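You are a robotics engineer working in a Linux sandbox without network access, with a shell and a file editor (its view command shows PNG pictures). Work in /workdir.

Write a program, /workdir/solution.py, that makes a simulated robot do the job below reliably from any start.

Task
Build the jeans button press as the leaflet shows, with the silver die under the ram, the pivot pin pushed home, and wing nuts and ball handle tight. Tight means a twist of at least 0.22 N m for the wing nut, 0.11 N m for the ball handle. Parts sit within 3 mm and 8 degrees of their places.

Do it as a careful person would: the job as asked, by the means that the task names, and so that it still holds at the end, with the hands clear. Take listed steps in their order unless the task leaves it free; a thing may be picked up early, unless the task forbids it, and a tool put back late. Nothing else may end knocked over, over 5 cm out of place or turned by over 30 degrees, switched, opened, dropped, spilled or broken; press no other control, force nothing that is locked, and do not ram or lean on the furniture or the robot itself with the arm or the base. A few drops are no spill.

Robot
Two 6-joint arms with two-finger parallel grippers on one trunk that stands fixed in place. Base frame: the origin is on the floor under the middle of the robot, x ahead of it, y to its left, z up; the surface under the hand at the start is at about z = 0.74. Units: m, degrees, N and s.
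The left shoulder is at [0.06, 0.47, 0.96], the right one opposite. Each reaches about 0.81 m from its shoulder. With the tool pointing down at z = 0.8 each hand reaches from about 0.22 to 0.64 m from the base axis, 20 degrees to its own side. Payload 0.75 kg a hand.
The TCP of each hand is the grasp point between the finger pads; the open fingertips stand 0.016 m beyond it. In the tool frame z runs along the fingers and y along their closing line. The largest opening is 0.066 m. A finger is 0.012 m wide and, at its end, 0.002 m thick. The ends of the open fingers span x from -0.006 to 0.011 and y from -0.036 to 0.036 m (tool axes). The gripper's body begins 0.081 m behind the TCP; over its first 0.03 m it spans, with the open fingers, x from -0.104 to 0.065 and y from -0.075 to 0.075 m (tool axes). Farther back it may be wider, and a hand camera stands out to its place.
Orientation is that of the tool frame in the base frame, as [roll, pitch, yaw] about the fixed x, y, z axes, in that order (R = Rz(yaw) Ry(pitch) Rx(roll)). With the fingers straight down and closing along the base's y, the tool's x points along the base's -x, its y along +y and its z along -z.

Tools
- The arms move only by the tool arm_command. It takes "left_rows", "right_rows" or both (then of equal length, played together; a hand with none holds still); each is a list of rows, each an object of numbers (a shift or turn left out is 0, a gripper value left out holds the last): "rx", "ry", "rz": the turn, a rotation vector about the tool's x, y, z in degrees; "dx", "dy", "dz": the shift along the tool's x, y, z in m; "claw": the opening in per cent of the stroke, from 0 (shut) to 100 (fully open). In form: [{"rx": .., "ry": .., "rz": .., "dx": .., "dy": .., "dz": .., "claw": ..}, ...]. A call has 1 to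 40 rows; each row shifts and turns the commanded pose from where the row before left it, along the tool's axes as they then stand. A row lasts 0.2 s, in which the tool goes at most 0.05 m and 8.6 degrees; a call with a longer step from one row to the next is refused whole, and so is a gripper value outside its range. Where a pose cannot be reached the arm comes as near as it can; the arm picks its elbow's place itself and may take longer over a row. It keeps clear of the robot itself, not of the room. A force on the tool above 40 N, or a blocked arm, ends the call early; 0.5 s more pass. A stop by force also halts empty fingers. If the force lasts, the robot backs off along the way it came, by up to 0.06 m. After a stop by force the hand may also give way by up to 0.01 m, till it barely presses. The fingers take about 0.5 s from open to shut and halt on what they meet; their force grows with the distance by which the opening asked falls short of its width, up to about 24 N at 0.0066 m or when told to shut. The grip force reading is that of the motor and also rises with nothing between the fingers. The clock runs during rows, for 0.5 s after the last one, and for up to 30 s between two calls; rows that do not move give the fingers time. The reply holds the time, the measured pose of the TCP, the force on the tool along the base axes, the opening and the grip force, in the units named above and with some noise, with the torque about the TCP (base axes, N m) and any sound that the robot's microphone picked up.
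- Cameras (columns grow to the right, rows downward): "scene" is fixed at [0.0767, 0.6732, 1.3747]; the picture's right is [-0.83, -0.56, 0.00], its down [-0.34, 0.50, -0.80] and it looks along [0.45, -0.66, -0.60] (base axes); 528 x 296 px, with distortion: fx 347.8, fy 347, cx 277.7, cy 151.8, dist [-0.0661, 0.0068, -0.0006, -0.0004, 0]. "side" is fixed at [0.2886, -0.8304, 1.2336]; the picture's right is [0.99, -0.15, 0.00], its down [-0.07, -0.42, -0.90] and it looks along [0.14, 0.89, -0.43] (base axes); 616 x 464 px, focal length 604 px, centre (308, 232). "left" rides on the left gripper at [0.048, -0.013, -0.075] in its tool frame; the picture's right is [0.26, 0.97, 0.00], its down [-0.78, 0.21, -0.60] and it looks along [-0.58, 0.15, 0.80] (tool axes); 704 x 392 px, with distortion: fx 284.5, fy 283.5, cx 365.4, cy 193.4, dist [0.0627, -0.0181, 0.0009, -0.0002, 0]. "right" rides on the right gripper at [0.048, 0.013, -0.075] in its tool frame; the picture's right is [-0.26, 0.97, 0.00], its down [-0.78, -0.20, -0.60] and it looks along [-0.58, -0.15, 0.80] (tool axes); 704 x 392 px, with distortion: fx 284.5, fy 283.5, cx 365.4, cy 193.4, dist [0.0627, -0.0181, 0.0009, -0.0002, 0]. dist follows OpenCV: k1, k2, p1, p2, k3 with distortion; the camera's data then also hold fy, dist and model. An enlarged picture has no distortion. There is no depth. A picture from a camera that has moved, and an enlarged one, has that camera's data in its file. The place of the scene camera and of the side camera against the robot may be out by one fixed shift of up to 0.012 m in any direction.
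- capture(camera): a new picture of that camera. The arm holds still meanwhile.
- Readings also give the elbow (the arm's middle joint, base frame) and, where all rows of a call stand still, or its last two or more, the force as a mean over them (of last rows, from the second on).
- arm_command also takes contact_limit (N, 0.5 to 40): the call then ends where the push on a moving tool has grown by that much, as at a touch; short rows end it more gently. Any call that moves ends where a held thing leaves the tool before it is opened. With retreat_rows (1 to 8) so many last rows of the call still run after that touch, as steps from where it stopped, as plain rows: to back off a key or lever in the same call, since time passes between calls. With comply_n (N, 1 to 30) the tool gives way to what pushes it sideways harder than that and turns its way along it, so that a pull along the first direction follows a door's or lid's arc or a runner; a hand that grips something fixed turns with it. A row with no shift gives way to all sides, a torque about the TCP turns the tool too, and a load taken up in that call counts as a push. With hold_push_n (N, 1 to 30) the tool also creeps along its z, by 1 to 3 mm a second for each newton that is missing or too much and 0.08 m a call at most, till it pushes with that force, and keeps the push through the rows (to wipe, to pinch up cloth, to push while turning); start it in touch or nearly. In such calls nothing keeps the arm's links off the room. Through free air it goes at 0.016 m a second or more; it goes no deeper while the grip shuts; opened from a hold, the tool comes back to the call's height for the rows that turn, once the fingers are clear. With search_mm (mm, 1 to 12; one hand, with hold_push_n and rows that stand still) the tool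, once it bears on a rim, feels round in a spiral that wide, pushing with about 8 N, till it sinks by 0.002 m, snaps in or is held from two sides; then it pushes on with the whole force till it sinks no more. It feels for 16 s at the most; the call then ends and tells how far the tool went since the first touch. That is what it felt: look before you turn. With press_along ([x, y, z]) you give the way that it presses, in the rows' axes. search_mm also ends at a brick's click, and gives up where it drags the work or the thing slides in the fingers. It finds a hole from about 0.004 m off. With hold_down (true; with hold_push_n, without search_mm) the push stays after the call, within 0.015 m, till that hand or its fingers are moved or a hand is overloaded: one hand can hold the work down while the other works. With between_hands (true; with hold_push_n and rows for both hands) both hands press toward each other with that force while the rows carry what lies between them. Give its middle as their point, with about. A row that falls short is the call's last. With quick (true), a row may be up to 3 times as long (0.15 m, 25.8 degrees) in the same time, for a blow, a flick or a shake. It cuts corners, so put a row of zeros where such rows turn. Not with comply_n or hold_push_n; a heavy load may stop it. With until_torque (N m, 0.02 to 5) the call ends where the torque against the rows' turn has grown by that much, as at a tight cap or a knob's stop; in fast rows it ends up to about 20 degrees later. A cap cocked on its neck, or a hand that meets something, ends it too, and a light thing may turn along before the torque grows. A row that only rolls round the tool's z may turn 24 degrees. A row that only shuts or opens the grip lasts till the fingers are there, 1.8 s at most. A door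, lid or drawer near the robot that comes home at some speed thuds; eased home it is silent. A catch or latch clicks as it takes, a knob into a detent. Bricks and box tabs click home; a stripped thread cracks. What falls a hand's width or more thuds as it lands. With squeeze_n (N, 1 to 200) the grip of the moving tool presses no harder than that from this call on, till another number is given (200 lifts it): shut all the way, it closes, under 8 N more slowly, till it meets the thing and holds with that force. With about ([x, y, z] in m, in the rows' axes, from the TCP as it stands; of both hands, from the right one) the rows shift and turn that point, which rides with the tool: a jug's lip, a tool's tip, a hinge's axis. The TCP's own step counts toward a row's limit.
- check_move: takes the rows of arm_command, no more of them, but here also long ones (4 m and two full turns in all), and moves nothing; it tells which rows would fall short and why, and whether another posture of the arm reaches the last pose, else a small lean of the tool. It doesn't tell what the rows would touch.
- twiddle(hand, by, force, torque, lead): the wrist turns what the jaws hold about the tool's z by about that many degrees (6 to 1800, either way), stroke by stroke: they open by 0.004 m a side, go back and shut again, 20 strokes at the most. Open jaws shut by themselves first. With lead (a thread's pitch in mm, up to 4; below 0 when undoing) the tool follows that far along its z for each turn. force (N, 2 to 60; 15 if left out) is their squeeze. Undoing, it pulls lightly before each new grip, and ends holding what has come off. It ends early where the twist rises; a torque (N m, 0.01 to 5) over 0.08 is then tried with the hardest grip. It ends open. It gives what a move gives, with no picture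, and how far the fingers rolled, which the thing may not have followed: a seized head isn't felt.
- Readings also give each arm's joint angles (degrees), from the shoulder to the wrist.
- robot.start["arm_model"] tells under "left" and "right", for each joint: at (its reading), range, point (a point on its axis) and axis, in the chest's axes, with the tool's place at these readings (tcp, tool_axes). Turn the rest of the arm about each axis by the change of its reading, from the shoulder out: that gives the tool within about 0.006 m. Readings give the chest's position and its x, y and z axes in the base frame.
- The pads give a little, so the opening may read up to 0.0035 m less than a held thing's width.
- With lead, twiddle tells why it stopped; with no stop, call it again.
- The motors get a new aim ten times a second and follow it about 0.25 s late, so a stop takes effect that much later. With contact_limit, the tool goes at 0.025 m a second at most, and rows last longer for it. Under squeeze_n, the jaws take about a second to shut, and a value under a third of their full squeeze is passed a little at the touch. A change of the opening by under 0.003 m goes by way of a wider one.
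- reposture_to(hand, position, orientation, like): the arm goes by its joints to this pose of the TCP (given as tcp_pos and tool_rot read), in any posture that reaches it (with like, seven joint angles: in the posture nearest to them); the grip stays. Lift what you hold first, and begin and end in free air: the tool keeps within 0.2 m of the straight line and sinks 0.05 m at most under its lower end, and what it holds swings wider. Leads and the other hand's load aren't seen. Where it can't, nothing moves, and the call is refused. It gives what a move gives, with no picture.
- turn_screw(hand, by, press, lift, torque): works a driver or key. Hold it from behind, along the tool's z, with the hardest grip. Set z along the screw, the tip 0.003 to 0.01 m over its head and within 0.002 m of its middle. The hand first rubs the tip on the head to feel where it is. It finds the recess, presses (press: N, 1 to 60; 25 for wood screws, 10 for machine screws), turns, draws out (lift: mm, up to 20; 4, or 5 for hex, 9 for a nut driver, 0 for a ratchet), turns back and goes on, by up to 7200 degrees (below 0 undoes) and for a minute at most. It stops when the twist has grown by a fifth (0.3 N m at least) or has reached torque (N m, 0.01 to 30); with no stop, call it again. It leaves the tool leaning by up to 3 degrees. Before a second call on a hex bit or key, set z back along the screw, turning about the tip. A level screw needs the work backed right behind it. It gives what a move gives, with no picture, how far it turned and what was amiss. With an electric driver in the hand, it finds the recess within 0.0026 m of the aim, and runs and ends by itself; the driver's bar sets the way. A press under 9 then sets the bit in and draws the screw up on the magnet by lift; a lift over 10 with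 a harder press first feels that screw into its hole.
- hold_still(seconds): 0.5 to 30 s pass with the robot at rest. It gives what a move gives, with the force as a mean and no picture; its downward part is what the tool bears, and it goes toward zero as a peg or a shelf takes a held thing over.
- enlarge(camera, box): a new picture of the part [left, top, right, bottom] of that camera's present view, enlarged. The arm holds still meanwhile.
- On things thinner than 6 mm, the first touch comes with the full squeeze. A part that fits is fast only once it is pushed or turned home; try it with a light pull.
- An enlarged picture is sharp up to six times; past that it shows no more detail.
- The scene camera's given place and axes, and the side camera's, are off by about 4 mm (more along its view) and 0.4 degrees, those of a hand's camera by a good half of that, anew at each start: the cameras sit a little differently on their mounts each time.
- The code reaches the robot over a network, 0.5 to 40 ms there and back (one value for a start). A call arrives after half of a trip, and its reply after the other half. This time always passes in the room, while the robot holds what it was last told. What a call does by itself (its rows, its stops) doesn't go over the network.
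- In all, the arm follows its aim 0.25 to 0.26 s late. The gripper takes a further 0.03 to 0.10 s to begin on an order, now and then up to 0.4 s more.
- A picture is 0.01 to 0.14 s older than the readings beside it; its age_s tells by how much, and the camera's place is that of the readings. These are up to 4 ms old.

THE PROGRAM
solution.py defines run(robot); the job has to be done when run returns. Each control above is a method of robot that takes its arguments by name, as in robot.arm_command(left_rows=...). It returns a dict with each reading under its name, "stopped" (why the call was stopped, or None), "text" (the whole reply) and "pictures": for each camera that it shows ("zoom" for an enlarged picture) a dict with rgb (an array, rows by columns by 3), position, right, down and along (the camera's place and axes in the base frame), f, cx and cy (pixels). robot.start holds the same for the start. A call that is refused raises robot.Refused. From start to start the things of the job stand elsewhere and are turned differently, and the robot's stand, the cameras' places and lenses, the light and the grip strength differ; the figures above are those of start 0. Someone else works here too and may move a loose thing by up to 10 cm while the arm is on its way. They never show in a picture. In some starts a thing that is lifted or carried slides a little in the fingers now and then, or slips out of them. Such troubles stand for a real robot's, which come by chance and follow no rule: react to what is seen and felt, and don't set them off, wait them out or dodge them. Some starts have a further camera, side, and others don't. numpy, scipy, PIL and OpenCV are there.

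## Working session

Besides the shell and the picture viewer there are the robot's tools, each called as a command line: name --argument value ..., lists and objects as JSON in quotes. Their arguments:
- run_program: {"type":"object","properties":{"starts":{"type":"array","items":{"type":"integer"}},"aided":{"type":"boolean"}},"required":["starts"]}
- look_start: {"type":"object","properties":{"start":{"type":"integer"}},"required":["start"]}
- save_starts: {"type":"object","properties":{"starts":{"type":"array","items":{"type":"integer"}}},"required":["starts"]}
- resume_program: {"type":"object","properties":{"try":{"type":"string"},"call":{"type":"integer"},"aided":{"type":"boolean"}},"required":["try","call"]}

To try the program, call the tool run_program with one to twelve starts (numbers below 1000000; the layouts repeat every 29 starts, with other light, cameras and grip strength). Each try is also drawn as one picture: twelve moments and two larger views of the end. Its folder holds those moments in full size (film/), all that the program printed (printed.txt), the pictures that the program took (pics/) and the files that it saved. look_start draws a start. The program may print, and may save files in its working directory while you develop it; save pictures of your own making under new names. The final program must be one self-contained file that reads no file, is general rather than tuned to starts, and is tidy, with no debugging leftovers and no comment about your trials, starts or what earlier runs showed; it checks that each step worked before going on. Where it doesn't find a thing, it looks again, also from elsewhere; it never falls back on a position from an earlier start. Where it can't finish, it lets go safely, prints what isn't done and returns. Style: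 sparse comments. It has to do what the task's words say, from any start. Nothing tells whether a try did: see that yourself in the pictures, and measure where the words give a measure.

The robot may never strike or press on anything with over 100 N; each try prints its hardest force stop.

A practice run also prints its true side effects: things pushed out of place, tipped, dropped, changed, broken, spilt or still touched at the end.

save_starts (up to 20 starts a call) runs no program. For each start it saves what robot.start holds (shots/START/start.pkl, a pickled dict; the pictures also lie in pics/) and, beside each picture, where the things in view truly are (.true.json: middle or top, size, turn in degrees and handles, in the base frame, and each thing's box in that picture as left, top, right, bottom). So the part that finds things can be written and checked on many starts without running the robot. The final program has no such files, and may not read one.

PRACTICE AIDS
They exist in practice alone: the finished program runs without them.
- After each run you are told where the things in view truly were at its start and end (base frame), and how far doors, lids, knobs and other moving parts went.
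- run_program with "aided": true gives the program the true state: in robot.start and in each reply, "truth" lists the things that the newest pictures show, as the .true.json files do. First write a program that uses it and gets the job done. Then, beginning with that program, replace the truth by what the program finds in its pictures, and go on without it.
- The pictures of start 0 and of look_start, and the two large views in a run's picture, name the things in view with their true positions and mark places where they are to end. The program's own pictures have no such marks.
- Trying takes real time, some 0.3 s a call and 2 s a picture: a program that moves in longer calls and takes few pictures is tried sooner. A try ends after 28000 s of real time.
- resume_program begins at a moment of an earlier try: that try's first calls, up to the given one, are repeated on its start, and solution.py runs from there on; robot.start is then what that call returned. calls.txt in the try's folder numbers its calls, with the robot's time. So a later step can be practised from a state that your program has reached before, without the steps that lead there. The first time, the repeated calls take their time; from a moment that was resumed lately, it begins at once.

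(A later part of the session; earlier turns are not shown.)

```bash
cd /workdir && ls -la . src exp runs && cat src/kin.py src/cam.py
```

```text
.:
total 148
drwxr-xr-x 10 agent agent  4096 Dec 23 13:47 .
drwxr-xr-x 22 root  root   4096 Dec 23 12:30 ..
-rw-r--r--  1 agent agent   906 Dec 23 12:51 an1.py
-rw-r--r--  1 agent agent  2499 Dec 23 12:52 an2.py
-rw-r--r--  1 agent agent  1971 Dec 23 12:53 an3.py
-rw-r--r--  1 agent agent  1864 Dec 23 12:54 an4.py
-rw-r--r--  1 agent agent  1377 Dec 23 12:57 an5.py
-rw-r--r--  1 agent agent  1815 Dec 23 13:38 an6.py
drwxr-xr-x  2 agent agent  4096 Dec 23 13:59 exp
drwxr-xr-x  2 agent agent  4096 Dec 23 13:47 exp_old
-rw-r--r--  1 agent agent   711 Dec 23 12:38 lay.py
-rw-r--r--  1 agent agent   751 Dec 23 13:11 m2.py
-rw-r--r--  1 agent agent  1025 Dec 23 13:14 m3.py
-rw-r--r--  1 agent agent   622 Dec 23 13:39 m4.py
-rw-r--r--  1 agent agent  1972 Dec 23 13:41 m5.py
-rw-r--r--  1 agent agent  3964 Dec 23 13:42 m6.py
-rw-r--r--  1 agent agent  1235 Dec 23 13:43 m7.py
-rw-r--r--  1 agent agent  3572 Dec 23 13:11 meas.py
-rw-r--r--  1 agent agent   525 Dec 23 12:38 mont.py
drwxr-xr-x  2 agent agent  4096 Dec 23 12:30 pics
drwxr-xr-x 13 agent agent  4096 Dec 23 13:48 runs
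drwxr-xr-x 22 agent agent  4096 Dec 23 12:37 shots
-rw-r--r--  1 agent agent 37374 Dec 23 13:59 solution.py
drwxr-xr-x  2 agent agent  4096 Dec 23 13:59 src
drwxr-xr-x  3 agent agent  4096 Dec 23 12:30 start0
drwxr-xr-x  2 agent agent  4096 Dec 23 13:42 tmp
-rw-r--r--  1 agent agent   827 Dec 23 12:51 tools.py

exp:
total 36
drwxr-xr-x  2 agent agent 4096 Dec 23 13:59 .
drwxr-xr-x 10 agent agent 4096 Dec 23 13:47 ..
-rw-r--r--  1 agent agent 2265 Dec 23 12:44 basic.py
-rw-r--r--  1 agent agent 1228 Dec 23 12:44 e1.py
-rw-r--r--  1 agent agent  479 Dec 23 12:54 e2.py
-rw-r--r--  1 agent agent 2463 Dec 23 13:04 e3.py
-rw-r--r--  1 agent agent 1249 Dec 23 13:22 e4.py
-rw-r--r--  1 agent agent 1955 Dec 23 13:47 e5.py
-rw-r--r--  1 agent agent  996 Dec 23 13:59 e6.py

runs:
total 52
drwxr-xr-x 13 agent agent 4096 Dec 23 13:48 .
drwxr-xr-x 10 agent agent 4096 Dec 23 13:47 ..
drwxr-xr-x  4 agent agent 4096 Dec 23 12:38 002_start0
drwxr-xr-x  4 agent agent 4096 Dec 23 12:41 003_start0
drwxr-xr-x  4 agent agent 4096 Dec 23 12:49 004_start0
drwxr-xr-x  4 agent agent 4096 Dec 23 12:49 004_start29
drwxr-xr-x  4 agent agent 4096 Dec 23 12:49 004_start58
drwxr-xr-x  4 agent agent 4096 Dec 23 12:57 005_start1
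drwxr-xr-x  4 agent agent 4096 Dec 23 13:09 006_start0
drwxr-xr-x  4 agent agent 4096 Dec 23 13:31 007_start0
drwxr-xr-x  4 agent agent 4096 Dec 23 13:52 008_start0
drwxr-xr-x  4 agent agent 4096 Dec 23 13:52 008_start13
drwxr-xr-x  4 agent agent 4096 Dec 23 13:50 008_start15

src:
total 52
drwxr-xr-x  2 agent agent  4096 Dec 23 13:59 .
drwxr-xr-x 10 agent agent  4096 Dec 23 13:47 ..
-rw-r--r--  1 agent agent 11357 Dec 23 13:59 arm.py
-rw-r--r--  1 agent agent  7362 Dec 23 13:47 cam.py
-rw-r--r--  1 agent agent  1868 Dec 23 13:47 devlog.py
-rw-r--r--  1 agent agent  4509 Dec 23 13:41 fit.py
-rw-r--r--  1 agent agent  3618 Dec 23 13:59 kin.py
-rw-r--r--  1 agent agent  7664 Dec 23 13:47 shapes.py
import functools
import itertools
import math

import numpy as np
import cv2
from scipy.spatial import ConvexHull
from scipy.spatial.transform import Rotation

UP = np.array([0.0, 0.0, 1.0])
DEG = math.pi / 180
BOARD_Z, TABLE_Z, GRID = 0.746, 0.740, 0.02
STROKE = 0.066


def unit(v):
    v = np.asarray(v, float)
    return v / max(np.linalg.norm(v), 1e-12)


def rot(v):
    return cv2.Rodrigues(np.asarray(v, float))[0]


def rotvec(R):
    return Rotation.from_matrix(R).as_rotvec()


def rot_y(a):
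    c, s = math.cos(a), math.sin(a)
    return np.array([[c, 0, s], [0, 1, 0], [-s, 0, c]])


def rot_z(a):
    c, s = math.cos(a), math.sin(a)
    return np.array([[c, -s, 0], [s, c, 0], [0, 0, 1]])


def pose(R=None, p=(0, 0, 0)):
    T = np.eye(4)
    if R is not None:
        T[:3, :3] = R
    T[:3, 3] = p
    return T


def inv(T):
    return pose(T[:3, :3].T, -T[:3, :3].T @ T[:3, 3])


def apply(T, P):
    return np.asarray(P, float) @ T[:3, :3].T + T[:3, 3]


def shifted(T, d):
    return pose(T[:3, :3], T[:3, 3] + np.asarray(d, float))


def wrap(a):
    return (a + math.pi) % (2 * math.pi) - math.pi


def tool_axes(yaw, tilt, roll=0.0):
    """Fingers down, leaning by tilt so that they point toward yaw."""
    return rot_z(yaw) @ rot_y(math.pi - tilt) @ rot_z(roll)


def angle_between(A, B):
    return math.acos(max(-1.0, min(1.0, (np.sum(A[:3, :3] * B[:3, :3]) - 1) / 2)))


def between(A, B, share):
    return pose(A[:3, :3] @ rot(rotvec(A[:3, :3].T @ B[:3, :3]) * share), A[:3, 3] + (B[:3, 3] - A[:3, 3]) * share)


def turned(T, centre, turn):
    R = rot(turn)
    return pose(R, centre - R @ centre) @ T


class Chain:
    UPPER, FORE, HAND, CRANK = 0.3059, 0.300, 0.1997, 11.31 * DEG
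    LOW = np.radians([-150, -85, 11.31, -160, -95, -168])
    HIGH = np.radians([150, 66, 165, 160, 120, 168])

    def __init__(self, shoulder):
        self.shoulder = np.asarray(shoulder, float)

    def frames(self, q):
        A = rot_z(q[0])
        elbow = self.shoulder + A @ rot_y(q[1] + self.CRANK)[:, 2] * self.UPPER
        F = A @ rot_y(q[1] + q[2])
        wrist = elbow + F[:, 2] * self.FORE
        G = F @ rot_z(q[3])
        R = G @ rot_y(q[4]) @ rot_z(q[5])
        axes = np.array([UP, A[:, 1], A[:, 1], F[:, 2], G[:, 1], R[:, 2]])
        points = np.array([self.shoulder, self.shoulder, elbow, wrist, wrist, wrist])
        return pose(R, wrist + R[:, 2] * self.HAND), axes, points

    def fk(self, q):
        return self.frames(q)[0]

    def stretch(self, T):
        return float(np.linalg.norm(T[:3, 3] - T[:3, 2] * self.HAND - self.shoulder))

    def ik(self, T, near=None, reach=0.598):
        """Elbow-up joint angles; of the wrist's two ways the one nearer to near."""
        w = T[:3, 3] - T[:3, 2] * self.HAND - self.shoulder
        d = math.sqrt(w @ w)
        if not 0.15 < d < reach:
            return None
        a, b = self.UPPER, self.FORE
        lean = math.atan2(math.hypot(w[0], w[1]), w[2])
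        q1 = lean - math.acos((a * a + d * d - b * b) / (2 * a * d)) - self.CRANK
        q2 = math.pi - math.acos((a * a + b * b - d * d) / (2 * a * b)) + self.CRANK
        q0 = math.atan2(w[1], w[0])
        M = (rot_z(q0) @ rot_y(q1 + q2)).T @ T[:3, :3]
        q3, q4, q5 = math.atan2(M[1, 2], M[0, 2]), math.acos(max(-1.0, min(1.0, M[2, 2]))), math.atan2(M[2, 1], -M[2, 0])
        if abs(wrap(q3 - near[3]) if near is not None else q3 * 0.75) > math.pi / 2:
            q3, q4, q5 = wrap(q3 + math.pi), -q4, wrap(q5 + math.pi)
        q = np.array([q0, q1, q2, q3, q4, q5])
        return q if np.all(q >= self.LOW) and np.all(q <= self.HIGH) else None


class View:
    """A picture with its lens; T takes camera coordinates to the world."""

    def __init__(self, pic):
        self.rgb = np.asarray(pic['rgb'])
        self.h, self.w = self.rgb.shape[:2]
        self.f = np.array([pic['f'], pic.get('fy', pic['f'])], float)
        self.c = np.array([pic['cx'], pic['cy']], float) - 0.5
        self.dist = np.array(pic.get('dist', [0] * 5), float)
        u, _, vt = np.linalg.svd(np.column_stack([pic['right'], pic['down'], pic['along']]))
        self.told = pose(u @ vt, pic['position'])
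        self.T = self.told.copy()
        self.blockers = []
        self._blurred = {}

    def blurred(self, sigma):
        sigma = round(2 ** (round(2 * math.log2(sigma)) / 2), 2)
        if sigma not in self._blurred:
            self._blurred[sigma] = cv2.GaussianBlur(self.rgb.astype(np.float32), (0, 0), sigma)
        return self._blurred[sigma]

    def _warp(self, n):
        k1, k2, p1, p2, k3 = self.dist
        x, y = n[..., 0], n[..., 1]
        r = np.minimum(x * x + y * y, 2.6)
        g = 1 + r * (k1 + r * (k2 + r * k3))
        return np.stack([x * g + 2 * p1 * x * y + p2 * (r + 2 * x * x),
                         y * g + p1 * (r + 2 * y * y) + 2 * p2 * x * y], -1)

    def pixels(self, C):
        n = C[..., :2] / np.maximum(C[..., 2:], 1e-4)
        return (self._warp(n) if self.dist.any() else n) * self.f + self.c

    def project(self, P):
        return self.pixels((np.asarray(P, float) - self.T[:3, 3]) @ self.T[:3, :3])

    def normalised(self, px):
        d = (np.asarray(px, float) - self.c) / self.f
        n = d
        for _ in range(8 if self.dist.any() else 0):
            n = n + d - self._warp(n)
        return np.concatenate([n, np.ones_like(n[..., :1])], -1)

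    def on_level(self, px, z):
        d = self.normalised(px) @ self.T[:3, :3].T
        return self.T[:3, 3] + d * ((z - self.T[2, 3]) / np.minimum(d[..., 2:], -1e-6))

    def inside(self, px, margin=0):
        return ((px[..., 0] >= margin) & (px[..., 0] <= self.w - 1 - margin)
                & (px[..., 1] >= margin) & (px[..., 1] <= self.h - 1 - margin))


def sample(img, px):
    px = np.asarray(px, np.float32)
    flat = px.reshape(-1, 2)
    pad = -len(flat) % 256
    flat = np.concatenate([flat, np.zeros((pad, 2), np.float32)]).reshape(-1, 256, 2)
    if not len(flat):
        return np.zeros(px.shape[:-1] + img.shape[2:], img.dtype)
    out = cv2.remap(img, flat, None, cv2.INTER_LINEAR, borderMode=cv2.BORDER_REPLICATE)
    out = out.reshape((-1,) + img.shape[2:])
    return out[:len(out) - pad].reshape(px.shape[:-1] + img.shape[2:])


def grid_marks(view, sigma=1.0):
    """Points on thin pale lines over an even grey ground, and the lines' directions."""
    col = cv2.GaussianBlur(view.rgb.astype(np.float32), (0, 0), sigma)
    g = np.log(col.mean(2) + 8)
    xx, yy = cv2.Sobel(g, -1, 2, 0, ksize=3) / 4, cv2.Sobel(g, -1, 0, 2, ksize=3) / 4
    xy = cv2.Sobel(g, -1, 1, 1, ksize=3) / 4
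    strength = np.hypot((xx - yy) / 2, xy) - (xx + yy) / 2
    a, b = cv2.GaussianBlur((yy - xx) / 2, (0, 0), 2), cv2.GaussianBlur(-xy, (0, 0), 2)
    v, u = np.nonzero((strength > 0.008) & (np.hypot(a, b) > 0.0018))
    angle = np.arctan2(b[v, u], a[v, u]) / 2
    n = np.column_stack([np.cos(angle), np.sin(angle)])
    p = np.column_stack([u, v]).astype(float)
    lo, mid, hi = sample(strength, p - n), strength[v, u], sample(strength, p + n)
    keep = (mid > lo) & (mid >= hi) & view.inside(p, 5)
    p, n = p[keep], n[keep]
    p = p + n * (0.5 * (lo - hi) / np.minimum(lo - 2 * mid + hi, -1e-9))[keep, None]
    one, two, top = sample(col, p - 3.5 * sigma * n), sample(col, p + 3.5 * sigma * n), sample(col, p)
    level = one.mean(1) + 5
    keep = ((np.abs(one - two).max(1) < 0.1 * level) & (np.ptp(one, axis=1) < 0.42 * level)
            & (one[:, 0] < 1.17 * one[:, 2]) & (level > 35) & (level < 215) & (top.mean(1) < 1.6 * level))
    return p[keep], np.column_stack([-n[keep, 1], n[keep, 0]])


def level_by_grid(view, p, t, R):
    """Turns R till the marks' directions run along the world's x and y."""
    n = np.cross(view.normalised(p), view.normalised(p + t))
    n /= np.linalg.norm(n, axis=1, keepdims=True)
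    for width in (0.2, 0.14, 0.1, 0.07, 0.05, 0.04, 0.03, 0.03):
        m = n @ R.T
        axis = (np.abs(m[:, 1]) < np.abs(m[:, 0])).astype(int)
        r = m[np.arange(len(m)), axis]
        J = np.cross(m, np.eye(3)[axis])
        w = 1 / (1 + (r / width) ** 2) ** 2
        R = rot(-np.linalg.solve((J.T * w) @ J + 0.5 * np.eye(3), J.T @ (w * r))) @ R
    return R, 1 - axis, np.abs(r) < 0.09


def grid_residuals(T, rays, across, focal):
    """Distance in pixels of each mark from the nearest grid line, and its change with the pose."""
    d = rays @ T[:3, :3].T
    hit = T[:3, 3] + d * ((BOARD_Z - T[2, 3]) / np.minimum(d[:, 2:], -1e-3))
    i = np.arange(len(d))
    line = np.round(hit[i, across] / GRID) * GRID
    foot = hit.copy()
    foot[i, across] = line
    arm = foot - T[:3, 3]
    n = np.cross(arm, np.eye(3)[1 - across])
    n /= np.linalg.norm(n, axis=1, keepdims=True)
    dist = np.linalg.norm(arm, axis=1)
    e = d / np.linalg.norm(d, axis=1, keepdims=True)
    r = focal * np.sum(n * e, 1)
    J = focal * np.hstack([n / dist[:, None], np.cross(e, n)])
    spacing = focal * GRID * np.abs(n[i, across]) / dist
    return r, J, spacing


def nudge(T, x):
    return pose(rot(x[3:]) @ T[:3, :3], T[:3, 3] + x[:3])


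def fit_grid(view, T, spread=0.1):
    """The camera's pose over the board's grid, up to whole squares, and its information matrix."""
    p, t = grid_marks(view)
    ray = view.normalised(p) @ T[:3, :3].T
    keep = ray[:, 2] < -0.35 * np.linalg.norm(ray, axis=1)
    p, t = p[keep], t[keep]
    if len(p) < 200:
        return None
    R, across, good = level_by_grid(view, p, t, T[:3, :3])
    rays, across = view.normalised(p[good]), across[good]
    if min(np.sum(across == 0), np.sum(across == 1)) < 60:
        return None
    d = rays @ R.T
    slope = d[:, :2] / -d[:, 2:]
    centre = np.median(slope, 0)
    weight = np.exp(-np.sum((slope - centre) ** 2, 1) / (2 * (0.07 / (T[2, 3] - BOARD_Z)) ** 2))
    heights = (T[2, 3] - BOARD_Z) * np.exp(np.linspace(-spread, spread, 41))
    sums = [np.exp(2j * np.pi / GRID * np.outer(heights, slope[across == k, k])) @ weight[across == k] for k in (0, 1)]
    best = np.argmax(np.abs(sums[0]) + np.abs(sums[1]))
    place = np.array([-np.angle(sums[k][best]) * GRID / (2 * np.pi) for k in (0, 1)])
    T = pose(R, [*place, BOARD_Z + heights[best]])
    apart = np.linalg.norm(slope - centre, axis=1) * heights[best]
    for radius, width in ((0.06, 0.2), (0.08, 0.15), (0.12, 0.12), (0.18, 0.1), (0.3, 0.06), (0.5, 0.04), (0.5, 0.03)):
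        r, J, spacing = grid_residuals(T, rays, across, view.f[0])
        scale = np.maximum(width * spacing, 0.4) if radius < 0.3 else np.clip(width * spacing, 0.4, 1.0)
        w = (spacing > 6) / (1 + (r / scale) ** 2) ** 2 / (1 + (apart / radius) ** 6)
        H = (J.T * w) @ J
        T = nudge(T, -np.linalg.solve(H + np.diag([1e3] * 3 + [3e3] * 3), J.T @ (w * r)))
    r, J, spacing = grid_residuals(T, rays, across, view.f[0])
    near = (np.abs(r) < 0.8) & (spacing > 6)
    if min(np.sum(near & (across == k)) for k in (0, 1)) < 60 or near.sum() < 0.55 * np.sum(spacing > 6):
        return None
    return T, H
```

```bash
cd /workdir && cat src/shapes.py src/fit.py
```

```text
class Solid:
    """A convex body, given by its corners in mm."""

    def __init__(self, corners):
        P = self.corners = np.asarray(corners, float) / 1000
        hull = ConvexHull(P)
        eq = hull.equations
        self.planes = eq[np.unique(np.round(eq * [1, 1, 1, 100], 3), axis=0, return_index=True)[1]]
        face, k = np.nonzero(hull.neighbors > np.arange(len(eq))[:, None])
        edges = np.stack([P[hull.simplices[face, (k + 1) % 3]], P[hull.simplices[face, (k + 2) % 3]],
                          eq[face, :3], eq[hull.neighbors[face, k], :3]], 1)
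        self.edges = edges[np.sum(edges[:, 2] * edges[:, 3], 1) < 0.99999]
        self.triangles = P[hull.simplices]


def box(x0, x1, y0, y1, z0, z1):
    return Solid([(x, y, z) for x in (x0, x1) for y in (y0, y1) for z in (z0, z1)])


def slab(outline, y0, y1):
    return Solid([(x, y, z) for x, z in outline for y in (y0, y1)])


def lathe(profile, x=0, y=0, sides=24):
    turn = np.arange(sides) * 2 * np.pi / sides
    return Solid([(x + r * math.cos(a), y + r * math.sin(a), z) for r, z in profile for a in turn])


def ring(centre, diameter, normal=UP):
    """The rim of a hole or a mark on a flat face, as edges."""
    normal = unit(normal)
    u = unit(np.cross(normal, [0.9, 0.1, 0.3]))
    turn = np.linspace(0, 2 * np.pi, 25)[:, None]
    P = (centre + diameter / 2 * (np.cos(turn) * u + np.sin(turn) * np.cross(normal, u))) / 1000
    return np.stack([P[:-1], P[1:], np.tile(normal, (24, 1)), np.tile(normal, (24, 1))], 1)


class Shape:
    """Convex bodies joined to one thing."""

    def __init__(self, solids, rings=()):
        self.solids = solids
        self.planes = np.vstack([s.planes for s in solids])
        self.firsts = np.cumsum([0] + [len(s.planes) for s in solids[:-1]])
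        self.edges = np.vstack([s.edges for s in solids] + list(rings))
        bend = np.sum(self.edges[:, 2] * self.edges[:, 3], 1)
        self.sharp = (bend < 0.8) | (bend > 0.999999)
        self.corners = np.vstack([s.corners for s in solids])
        self.middle = (self.corners.min(0) + self.corners.max(0)) / 2
        self.radius = np.linalg.norm(self.corners - self.middle, axis=1).max()
        self._skin = None

    def gap(self, P):
        """How far points lie outside, at least."""
        return np.maximum.reduceat(P @ self.planes[:, :3].T + self.planes[:, 3], self.firsts, axis=1).min(1)

    def hides(self, P, eye, grow=-0.0002):
        start = P @ self.planes[:, :3].T + self.planes[:, 3] - grow
        fall = start - (self.planes[:, :3] @ eye + self.planes[:, 3] - grow)
        t = start / np.where(np.abs(fall) < 1e-12, 1e-12, fall)
        enter = np.maximum.reduceat(np.where(fall > -1e-12, t, 0), self.firsts, axis=1)
        leave = np.minimum.reduceat(np.where(fall > -1e-12, 1, t), self.firsts, axis=1)
        return (np.maximum(enter, 0) < np.minimum(leave, 1)).any(1)

    def outline(self, eye, count):
        """Points on the edges seen from eye, and the edges' directions."""
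        E = self.edges
        front = np.einsum('ijk,ik->ij', E[:, 2:], eye - E[:, 0]) > 0
        E = E[(front[:, 0] != front[:, 1]) | (front[:, 0] & self.sharp)]
        along = E[:, 1] - E[:, 0]
        length = np.linalg.norm(np.cross(along, unit(eye - self.middle)), axis=1) + 1e-9
        ends = np.cumsum(length)
        at = (np.arange(count) + 0.5) * ends[-1] / count
        k = np.searchsorted(ends, at)
        P = E[k, 1] - along[k] * ((ends[k] - at) / length[k])[:, None]
        seen = ~self.hides(P, eye)
        return P[seen], (along[k] / np.linalg.norm(along[k], axis=1, keepdims=True))[seen]

    @property
    def skin(self):
        if self._skin is None:
            step = 0.003 if self.radius < 0.06 else 0.005
            points = [self.corners]
            for tri in np.vstack([s.triangles for s in self.solids]):
                n = int(np.linalg.norm(tri - np.roll(tri, 1, 0), axis=1).max() / step) + 1
                i, j = np.triu_indices(n + 1)
                points.append(np.column_stack([i, j - i, n - j]) / n @ tri)
            points = np.vstack(points)
            self._skin = points[np.unique(np.round(points / step), axis=0, return_index=True)[1]]
        return self._skin


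def die(radius, recess):
    return Shape([lathe([(3, 0), (3.8, 0.8), (3.8, 9.4)], sides=12), lathe([(radius, 9.4), (radius, 25.4)])],
                 [ring((0, 0, 25.4), recess)] if recess else [])


WING = [(6, 0.5), (7, 0.5), (16.8, 7.7), (16.8, 17.1), (10.9, 17.1), (6, 9)]
GLOBE = [(15.7 * math.cos(a), 20.6 + 15.7 * math.sin(a)) for a in np.linspace(-0.96, 1.17, 9)]
SHAPES = {
    'base': Shape([box(-124.8, 124.8, -54.8, 54.8, 0, 20), lathe([(3, 20), (3, 26), (2, 27)], 62, 13, 12)]
                  + [lathe([(3, 20), (3, 38), (2, 39)], x, 13, 12) for x in (-80, 90)],
                  [ring((x, -35, 20), d) for x, d in ((-45, 8.6), (15, 8.6), (-27, 7.9), (33, 7.9))]),
    'frame': Shape([box(-99.9, 99.9, -24, 24, 0, 9.9), box(14.3, 41.7, -13, 13, 9.9, 146),
                    box(14.3, 41.7, 6.6, 13.4, 146, 170), box(14.3, 41.7, -13.4, -6.6, 146, 170),
                    slab([(0.5, 9.9), (14.3, 9.9), (14.3, 38.5)], -6, 6),
                    slab([(-17, 86), (14.3, 69), (14.3, 111), (-17, 106.7)], -9.5, 9.5), lathe([(16, 76.3), (16, 115)], -30.2)],
                   [ring((x, 0, 9.9), d) for x, d in ((-85, 7), (85, 7), (57, 7), (-30, 8.4))] + [ring((-30.2, 0, 115), 22.8)]
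                   + [ring((28, 13.4 * s, 158.2), 6.5, (0, s, 0)) for s in (-1, 1)]),
    'washer': Shape([lathe([(9, 0), (9, 2)])], [ring((0, 0, 2), 7.4), ring((0, 0, 0), 7.4, -UP)]),
    'wing nut': Shape([lathe([(7, 0), (7, 8.9)]), slab(WING, -1.3, 1.3), slab([(-x, z) for x, z in WING], -1.3, 1.3)],
                      [ring((0, 0, 8.9), 6.8), ring((0, 0, 0), 6.8, -UP)]),
    'silver die': die(11, 0),
    'brass die': die(9, 8),
    'black die': die(9, 12),
    'spring': Shape([lathe([(9.2, 0.3), (9.2, 25.3)])], [ring((0, 0, 24.5), 14), ring((0, 0, 1), 14, -UP)]),
    'ram': Shape([lathe([(5, 0), (6, 1), (6, 74)], sides=16), lathe([(11, 74), (11, 85), (10, 86)])]),
    'lever': Shape([slab([(-82, 0), (-82, 7.7), (-62, 7.7), (-62, 0)], -5.8, 5.8),
                    slab([(-62, 0), (-62, 7.7), (18, 19.8), (82, 19.8), (82, 0)], -5.8, 5.8),
                    lathe([(3, 7.7), (3, 15), (2, 16)], -72, 0, 12)], [ring((68.2, 5.8 * s, 10), 6.5, (0, s, 0)) for s in (-1, 1)]),
    'pin': Shape([lathe([(1.7, 0), (2.9, 2), (2.9, 31)], sides=12), lathe([(9.2, 31), (9.2, 49), (8.2, 50)], sides=6)]),
    'ball': Shape([lathe([(9, 0), (9, 8)]), lathe(GLOBE)], [ring((0, 0, 0), 7, -UP)]),
    'strip': Shape([box(-39, 39, -4, 4, 0, 8)]),
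    'board': Shape([box(-210, 210, -340, 340, -6, 0)]),
}


@functools.lru_cache(None)
def fingers(opening):
    """Both fingers in the tool's frame, so many mm apart."""
    blade = [(x, y, 16.5) for x in (-2, 8.5) for y in (0, 2)] + [(x, y, -45) for x in (-17, 23) for y in (3, 24)]
    root = [(x, y, z) for x, z in ((23, -45), (32, -52), (32, -58), (24, -82), (-20, -82), (-22, -58), (-17, -45)) for y in (3, 25)]
    return Shape([Solid([(x, side * (opening / 2 + y), z) for x, y, z in part]) for part in (blade, root) for side in (1, -1)])


@functools.lru_cache(None)
def gripper(opening, lens_side):
    return Shape(fingers(opening).solids + [
        box(-24, 26, -75, 75, -112, -81), box(-38, 30, -30, 30, -150, -112), box(-38, 38, -32, 32, -240, -150),
        slab([(26, -86), (44, -76), (55, -72), (66, -84), (55, -99), (26, -96)], 13 * lens_side - 13, 13 * lens_side + 13),
        slab([(-38, -118), (-58, -116), (-94, -99), (-110, -126), (-72, -148), (-38, -142)], -32, 32)])


def edge_points(view, shape, T, blockers, count):
    """The shape's visible edges: points in the world, their pixels, and unit normals in the picture."""
    eye = view.T[:3, 3]
    P, along = shape.outline(apply(inv(T), eye), count)
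    P, along = apply(T, P), along @ T[:3, :3].T
    px = view.project(P)
    keep = view.inside(px, 3) & ((P - eye) @ view.T[:3, 2] > 0.02)
    for other, place, grow in list(blockers) + view.blockers:
        if keep.any():
            back = inv(place)
            keep[keep] = ~other.hides(apply(back, P[keep]), apply(back, eye), grow)
    P, px = P[keep], px[keep]
    d = view.project(P + along[keep] * 1e-4) - px
    return P, px, d[:, ::-1] * [1, -1] / (np.linalg.norm(d, axis=1, keepdims=True) + 1e-9)


def edges_near(view, px, normal, reach, most=4):
    """Offsets along each normal at which the picture has an edge, and how clear these edges are."""
    coarse = max(1.0, reach / 14)
    step = 0.7 * coarse
    offsets = np.arange(-int(reach / step) - 2, int(reach / step) + 3) * step
    line = px[:, None] + offsets[:, None] * normal[:, None]
    side = (normal[:, ::-1] * [1, -1])[:, None] * 1.6 * coarse
    img = view.blurred(0.7 * coarse)
    one, two, three = (sample(img, line + k * side) for k in (-1, 0, 1))
    mean = (one + two + three) / 3
    level = np.sqrt(mean[:, 1:-1].mean(2) / 120 + 0.15)
    across = np.linalg.norm(mean[:, 2:] - mean[:, :-2], axis=2) / level
    slant = np.linalg.norm(one - three, axis=2)[:, 1:-1] * (step / 1.6 / coarse) / level
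    lo, mid, hi = across[:, :-2], across[:, 1:-1], across[:, 2:]
    clear = mid ** 2 / (mid ** 2 + 12 ** 2 + 12 * slant[:, 1:-1] ** 2) * ((mid > lo) & (mid >= hi))
    where = offsets[2:-2] + step * np.clip(0.5 * (lo - hi) / np.minimum(lo - 2 * mid + hi, -1e-6), -0.5, 0.5)
    clear = clear * view.inside(line[:, 2:-2], 1) * (0.5 + 0.5 * mid / (mid.max(1, keepdims=True) + 1e-6))
    best = np.argsort(-clear, axis=1)[:, :most]
    return np.take_along_axis(where, best, 1), np.take_along_axis(clear, best, 1)


def leeway(shift, turn, axes=np.eye(3)):
    """Information matrix of a pose known to so many mm and degrees along the given axes."""
    B = np.kron(np.eye(2), axes)
    return B @ np.diag(1 / np.r_[np.broadcast_to(shift, 3) * 1e-3, np.radians(np.broadcast_to(turn, 3))] ** 2) @ B.T


def fit_shape(views, shape, T, prior, reach=0.004, blockers=(), count=260, pivot=None, expected=None):
    """Moves T till the shape's edges lie on those in the pictures.

    Returns the pose, the share of the edges that were found, and how many were in view.
    """
    pivot = shape.middle if pivot is None else np.asarray(pivot, float)
    expected = T if expected is None else expected
    share, total = 0.0, 0
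    for span in (reach, reach * 0.6, max(reach * 0.25, 0.0006), 0.0005):
        centre = apply(T, pivot)
        rows = []
        for view in views:
            P, px, normal = edge_points(view, shape, T, blockers, count)
            if len(P) < 4:
                continue
            slope = np.column_stack([np.sum((view.project(P + e * 1e-5) - px) * normal, 1) for e in np.eye(3)]) * 1e5
            width = max(span * view.f[0] / np.linalg.norm(centre - view.T[:3, 3]), 2.0)
            rows.append((np.hstack([slope, np.cross(P - centre, slope)]), *edges_near(view, px, normal, width * 1.3),
                         np.full(len(P), width), np.full(len(P), max(0.7, 0.00015 * np.linalg.norm(slope, axis=1).mean()))))
        if not rows:
            return T, 0.0, 0
        J, where, clear, width, floor = (np.concatenate(column) for column in zip(*rows))
        off = np.r_[centre - apply(expected, pivot), rotvec(T[:3, :3] @ expected[:3, :3].T)]
        x = np.zeros(6)
        for part in (0.6, 0.5, 0.4, 0.3, 0.25, 0.2):
            sigma = np.maximum(width * part, floor)
            miss = where - (J @ x)[:, None]
            like = clear * np.exp(-0.5 * (miss / sigma[:, None]) ** 2)
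            like /= like.sum(1, keepdims=True) + 0.15
            w = like.sum(1) / (2.5 * floor * np.sqrt(sigma / floor)) ** 2
            pull = np.sum(like * miss, 1) / (like.sum(1) + 1e-9)
            x += np.linalg.solve((J.T * w) @ J + prior, J.T @ (w * pull) - prior @ (off + x))
        R = rot(x[3:])
        T = pose(R, centre + x[:3] - R @ centre) @ T
        miss = (where - (J @ x)[:, None]) / (1.6 * floor[:, None])
        share, total = float(np.mean(np.max(np.minimum(clear * 1.6, 1) * np.exp(-0.5 * miss ** 2), 1))), len(J)
    return T, share, total
```

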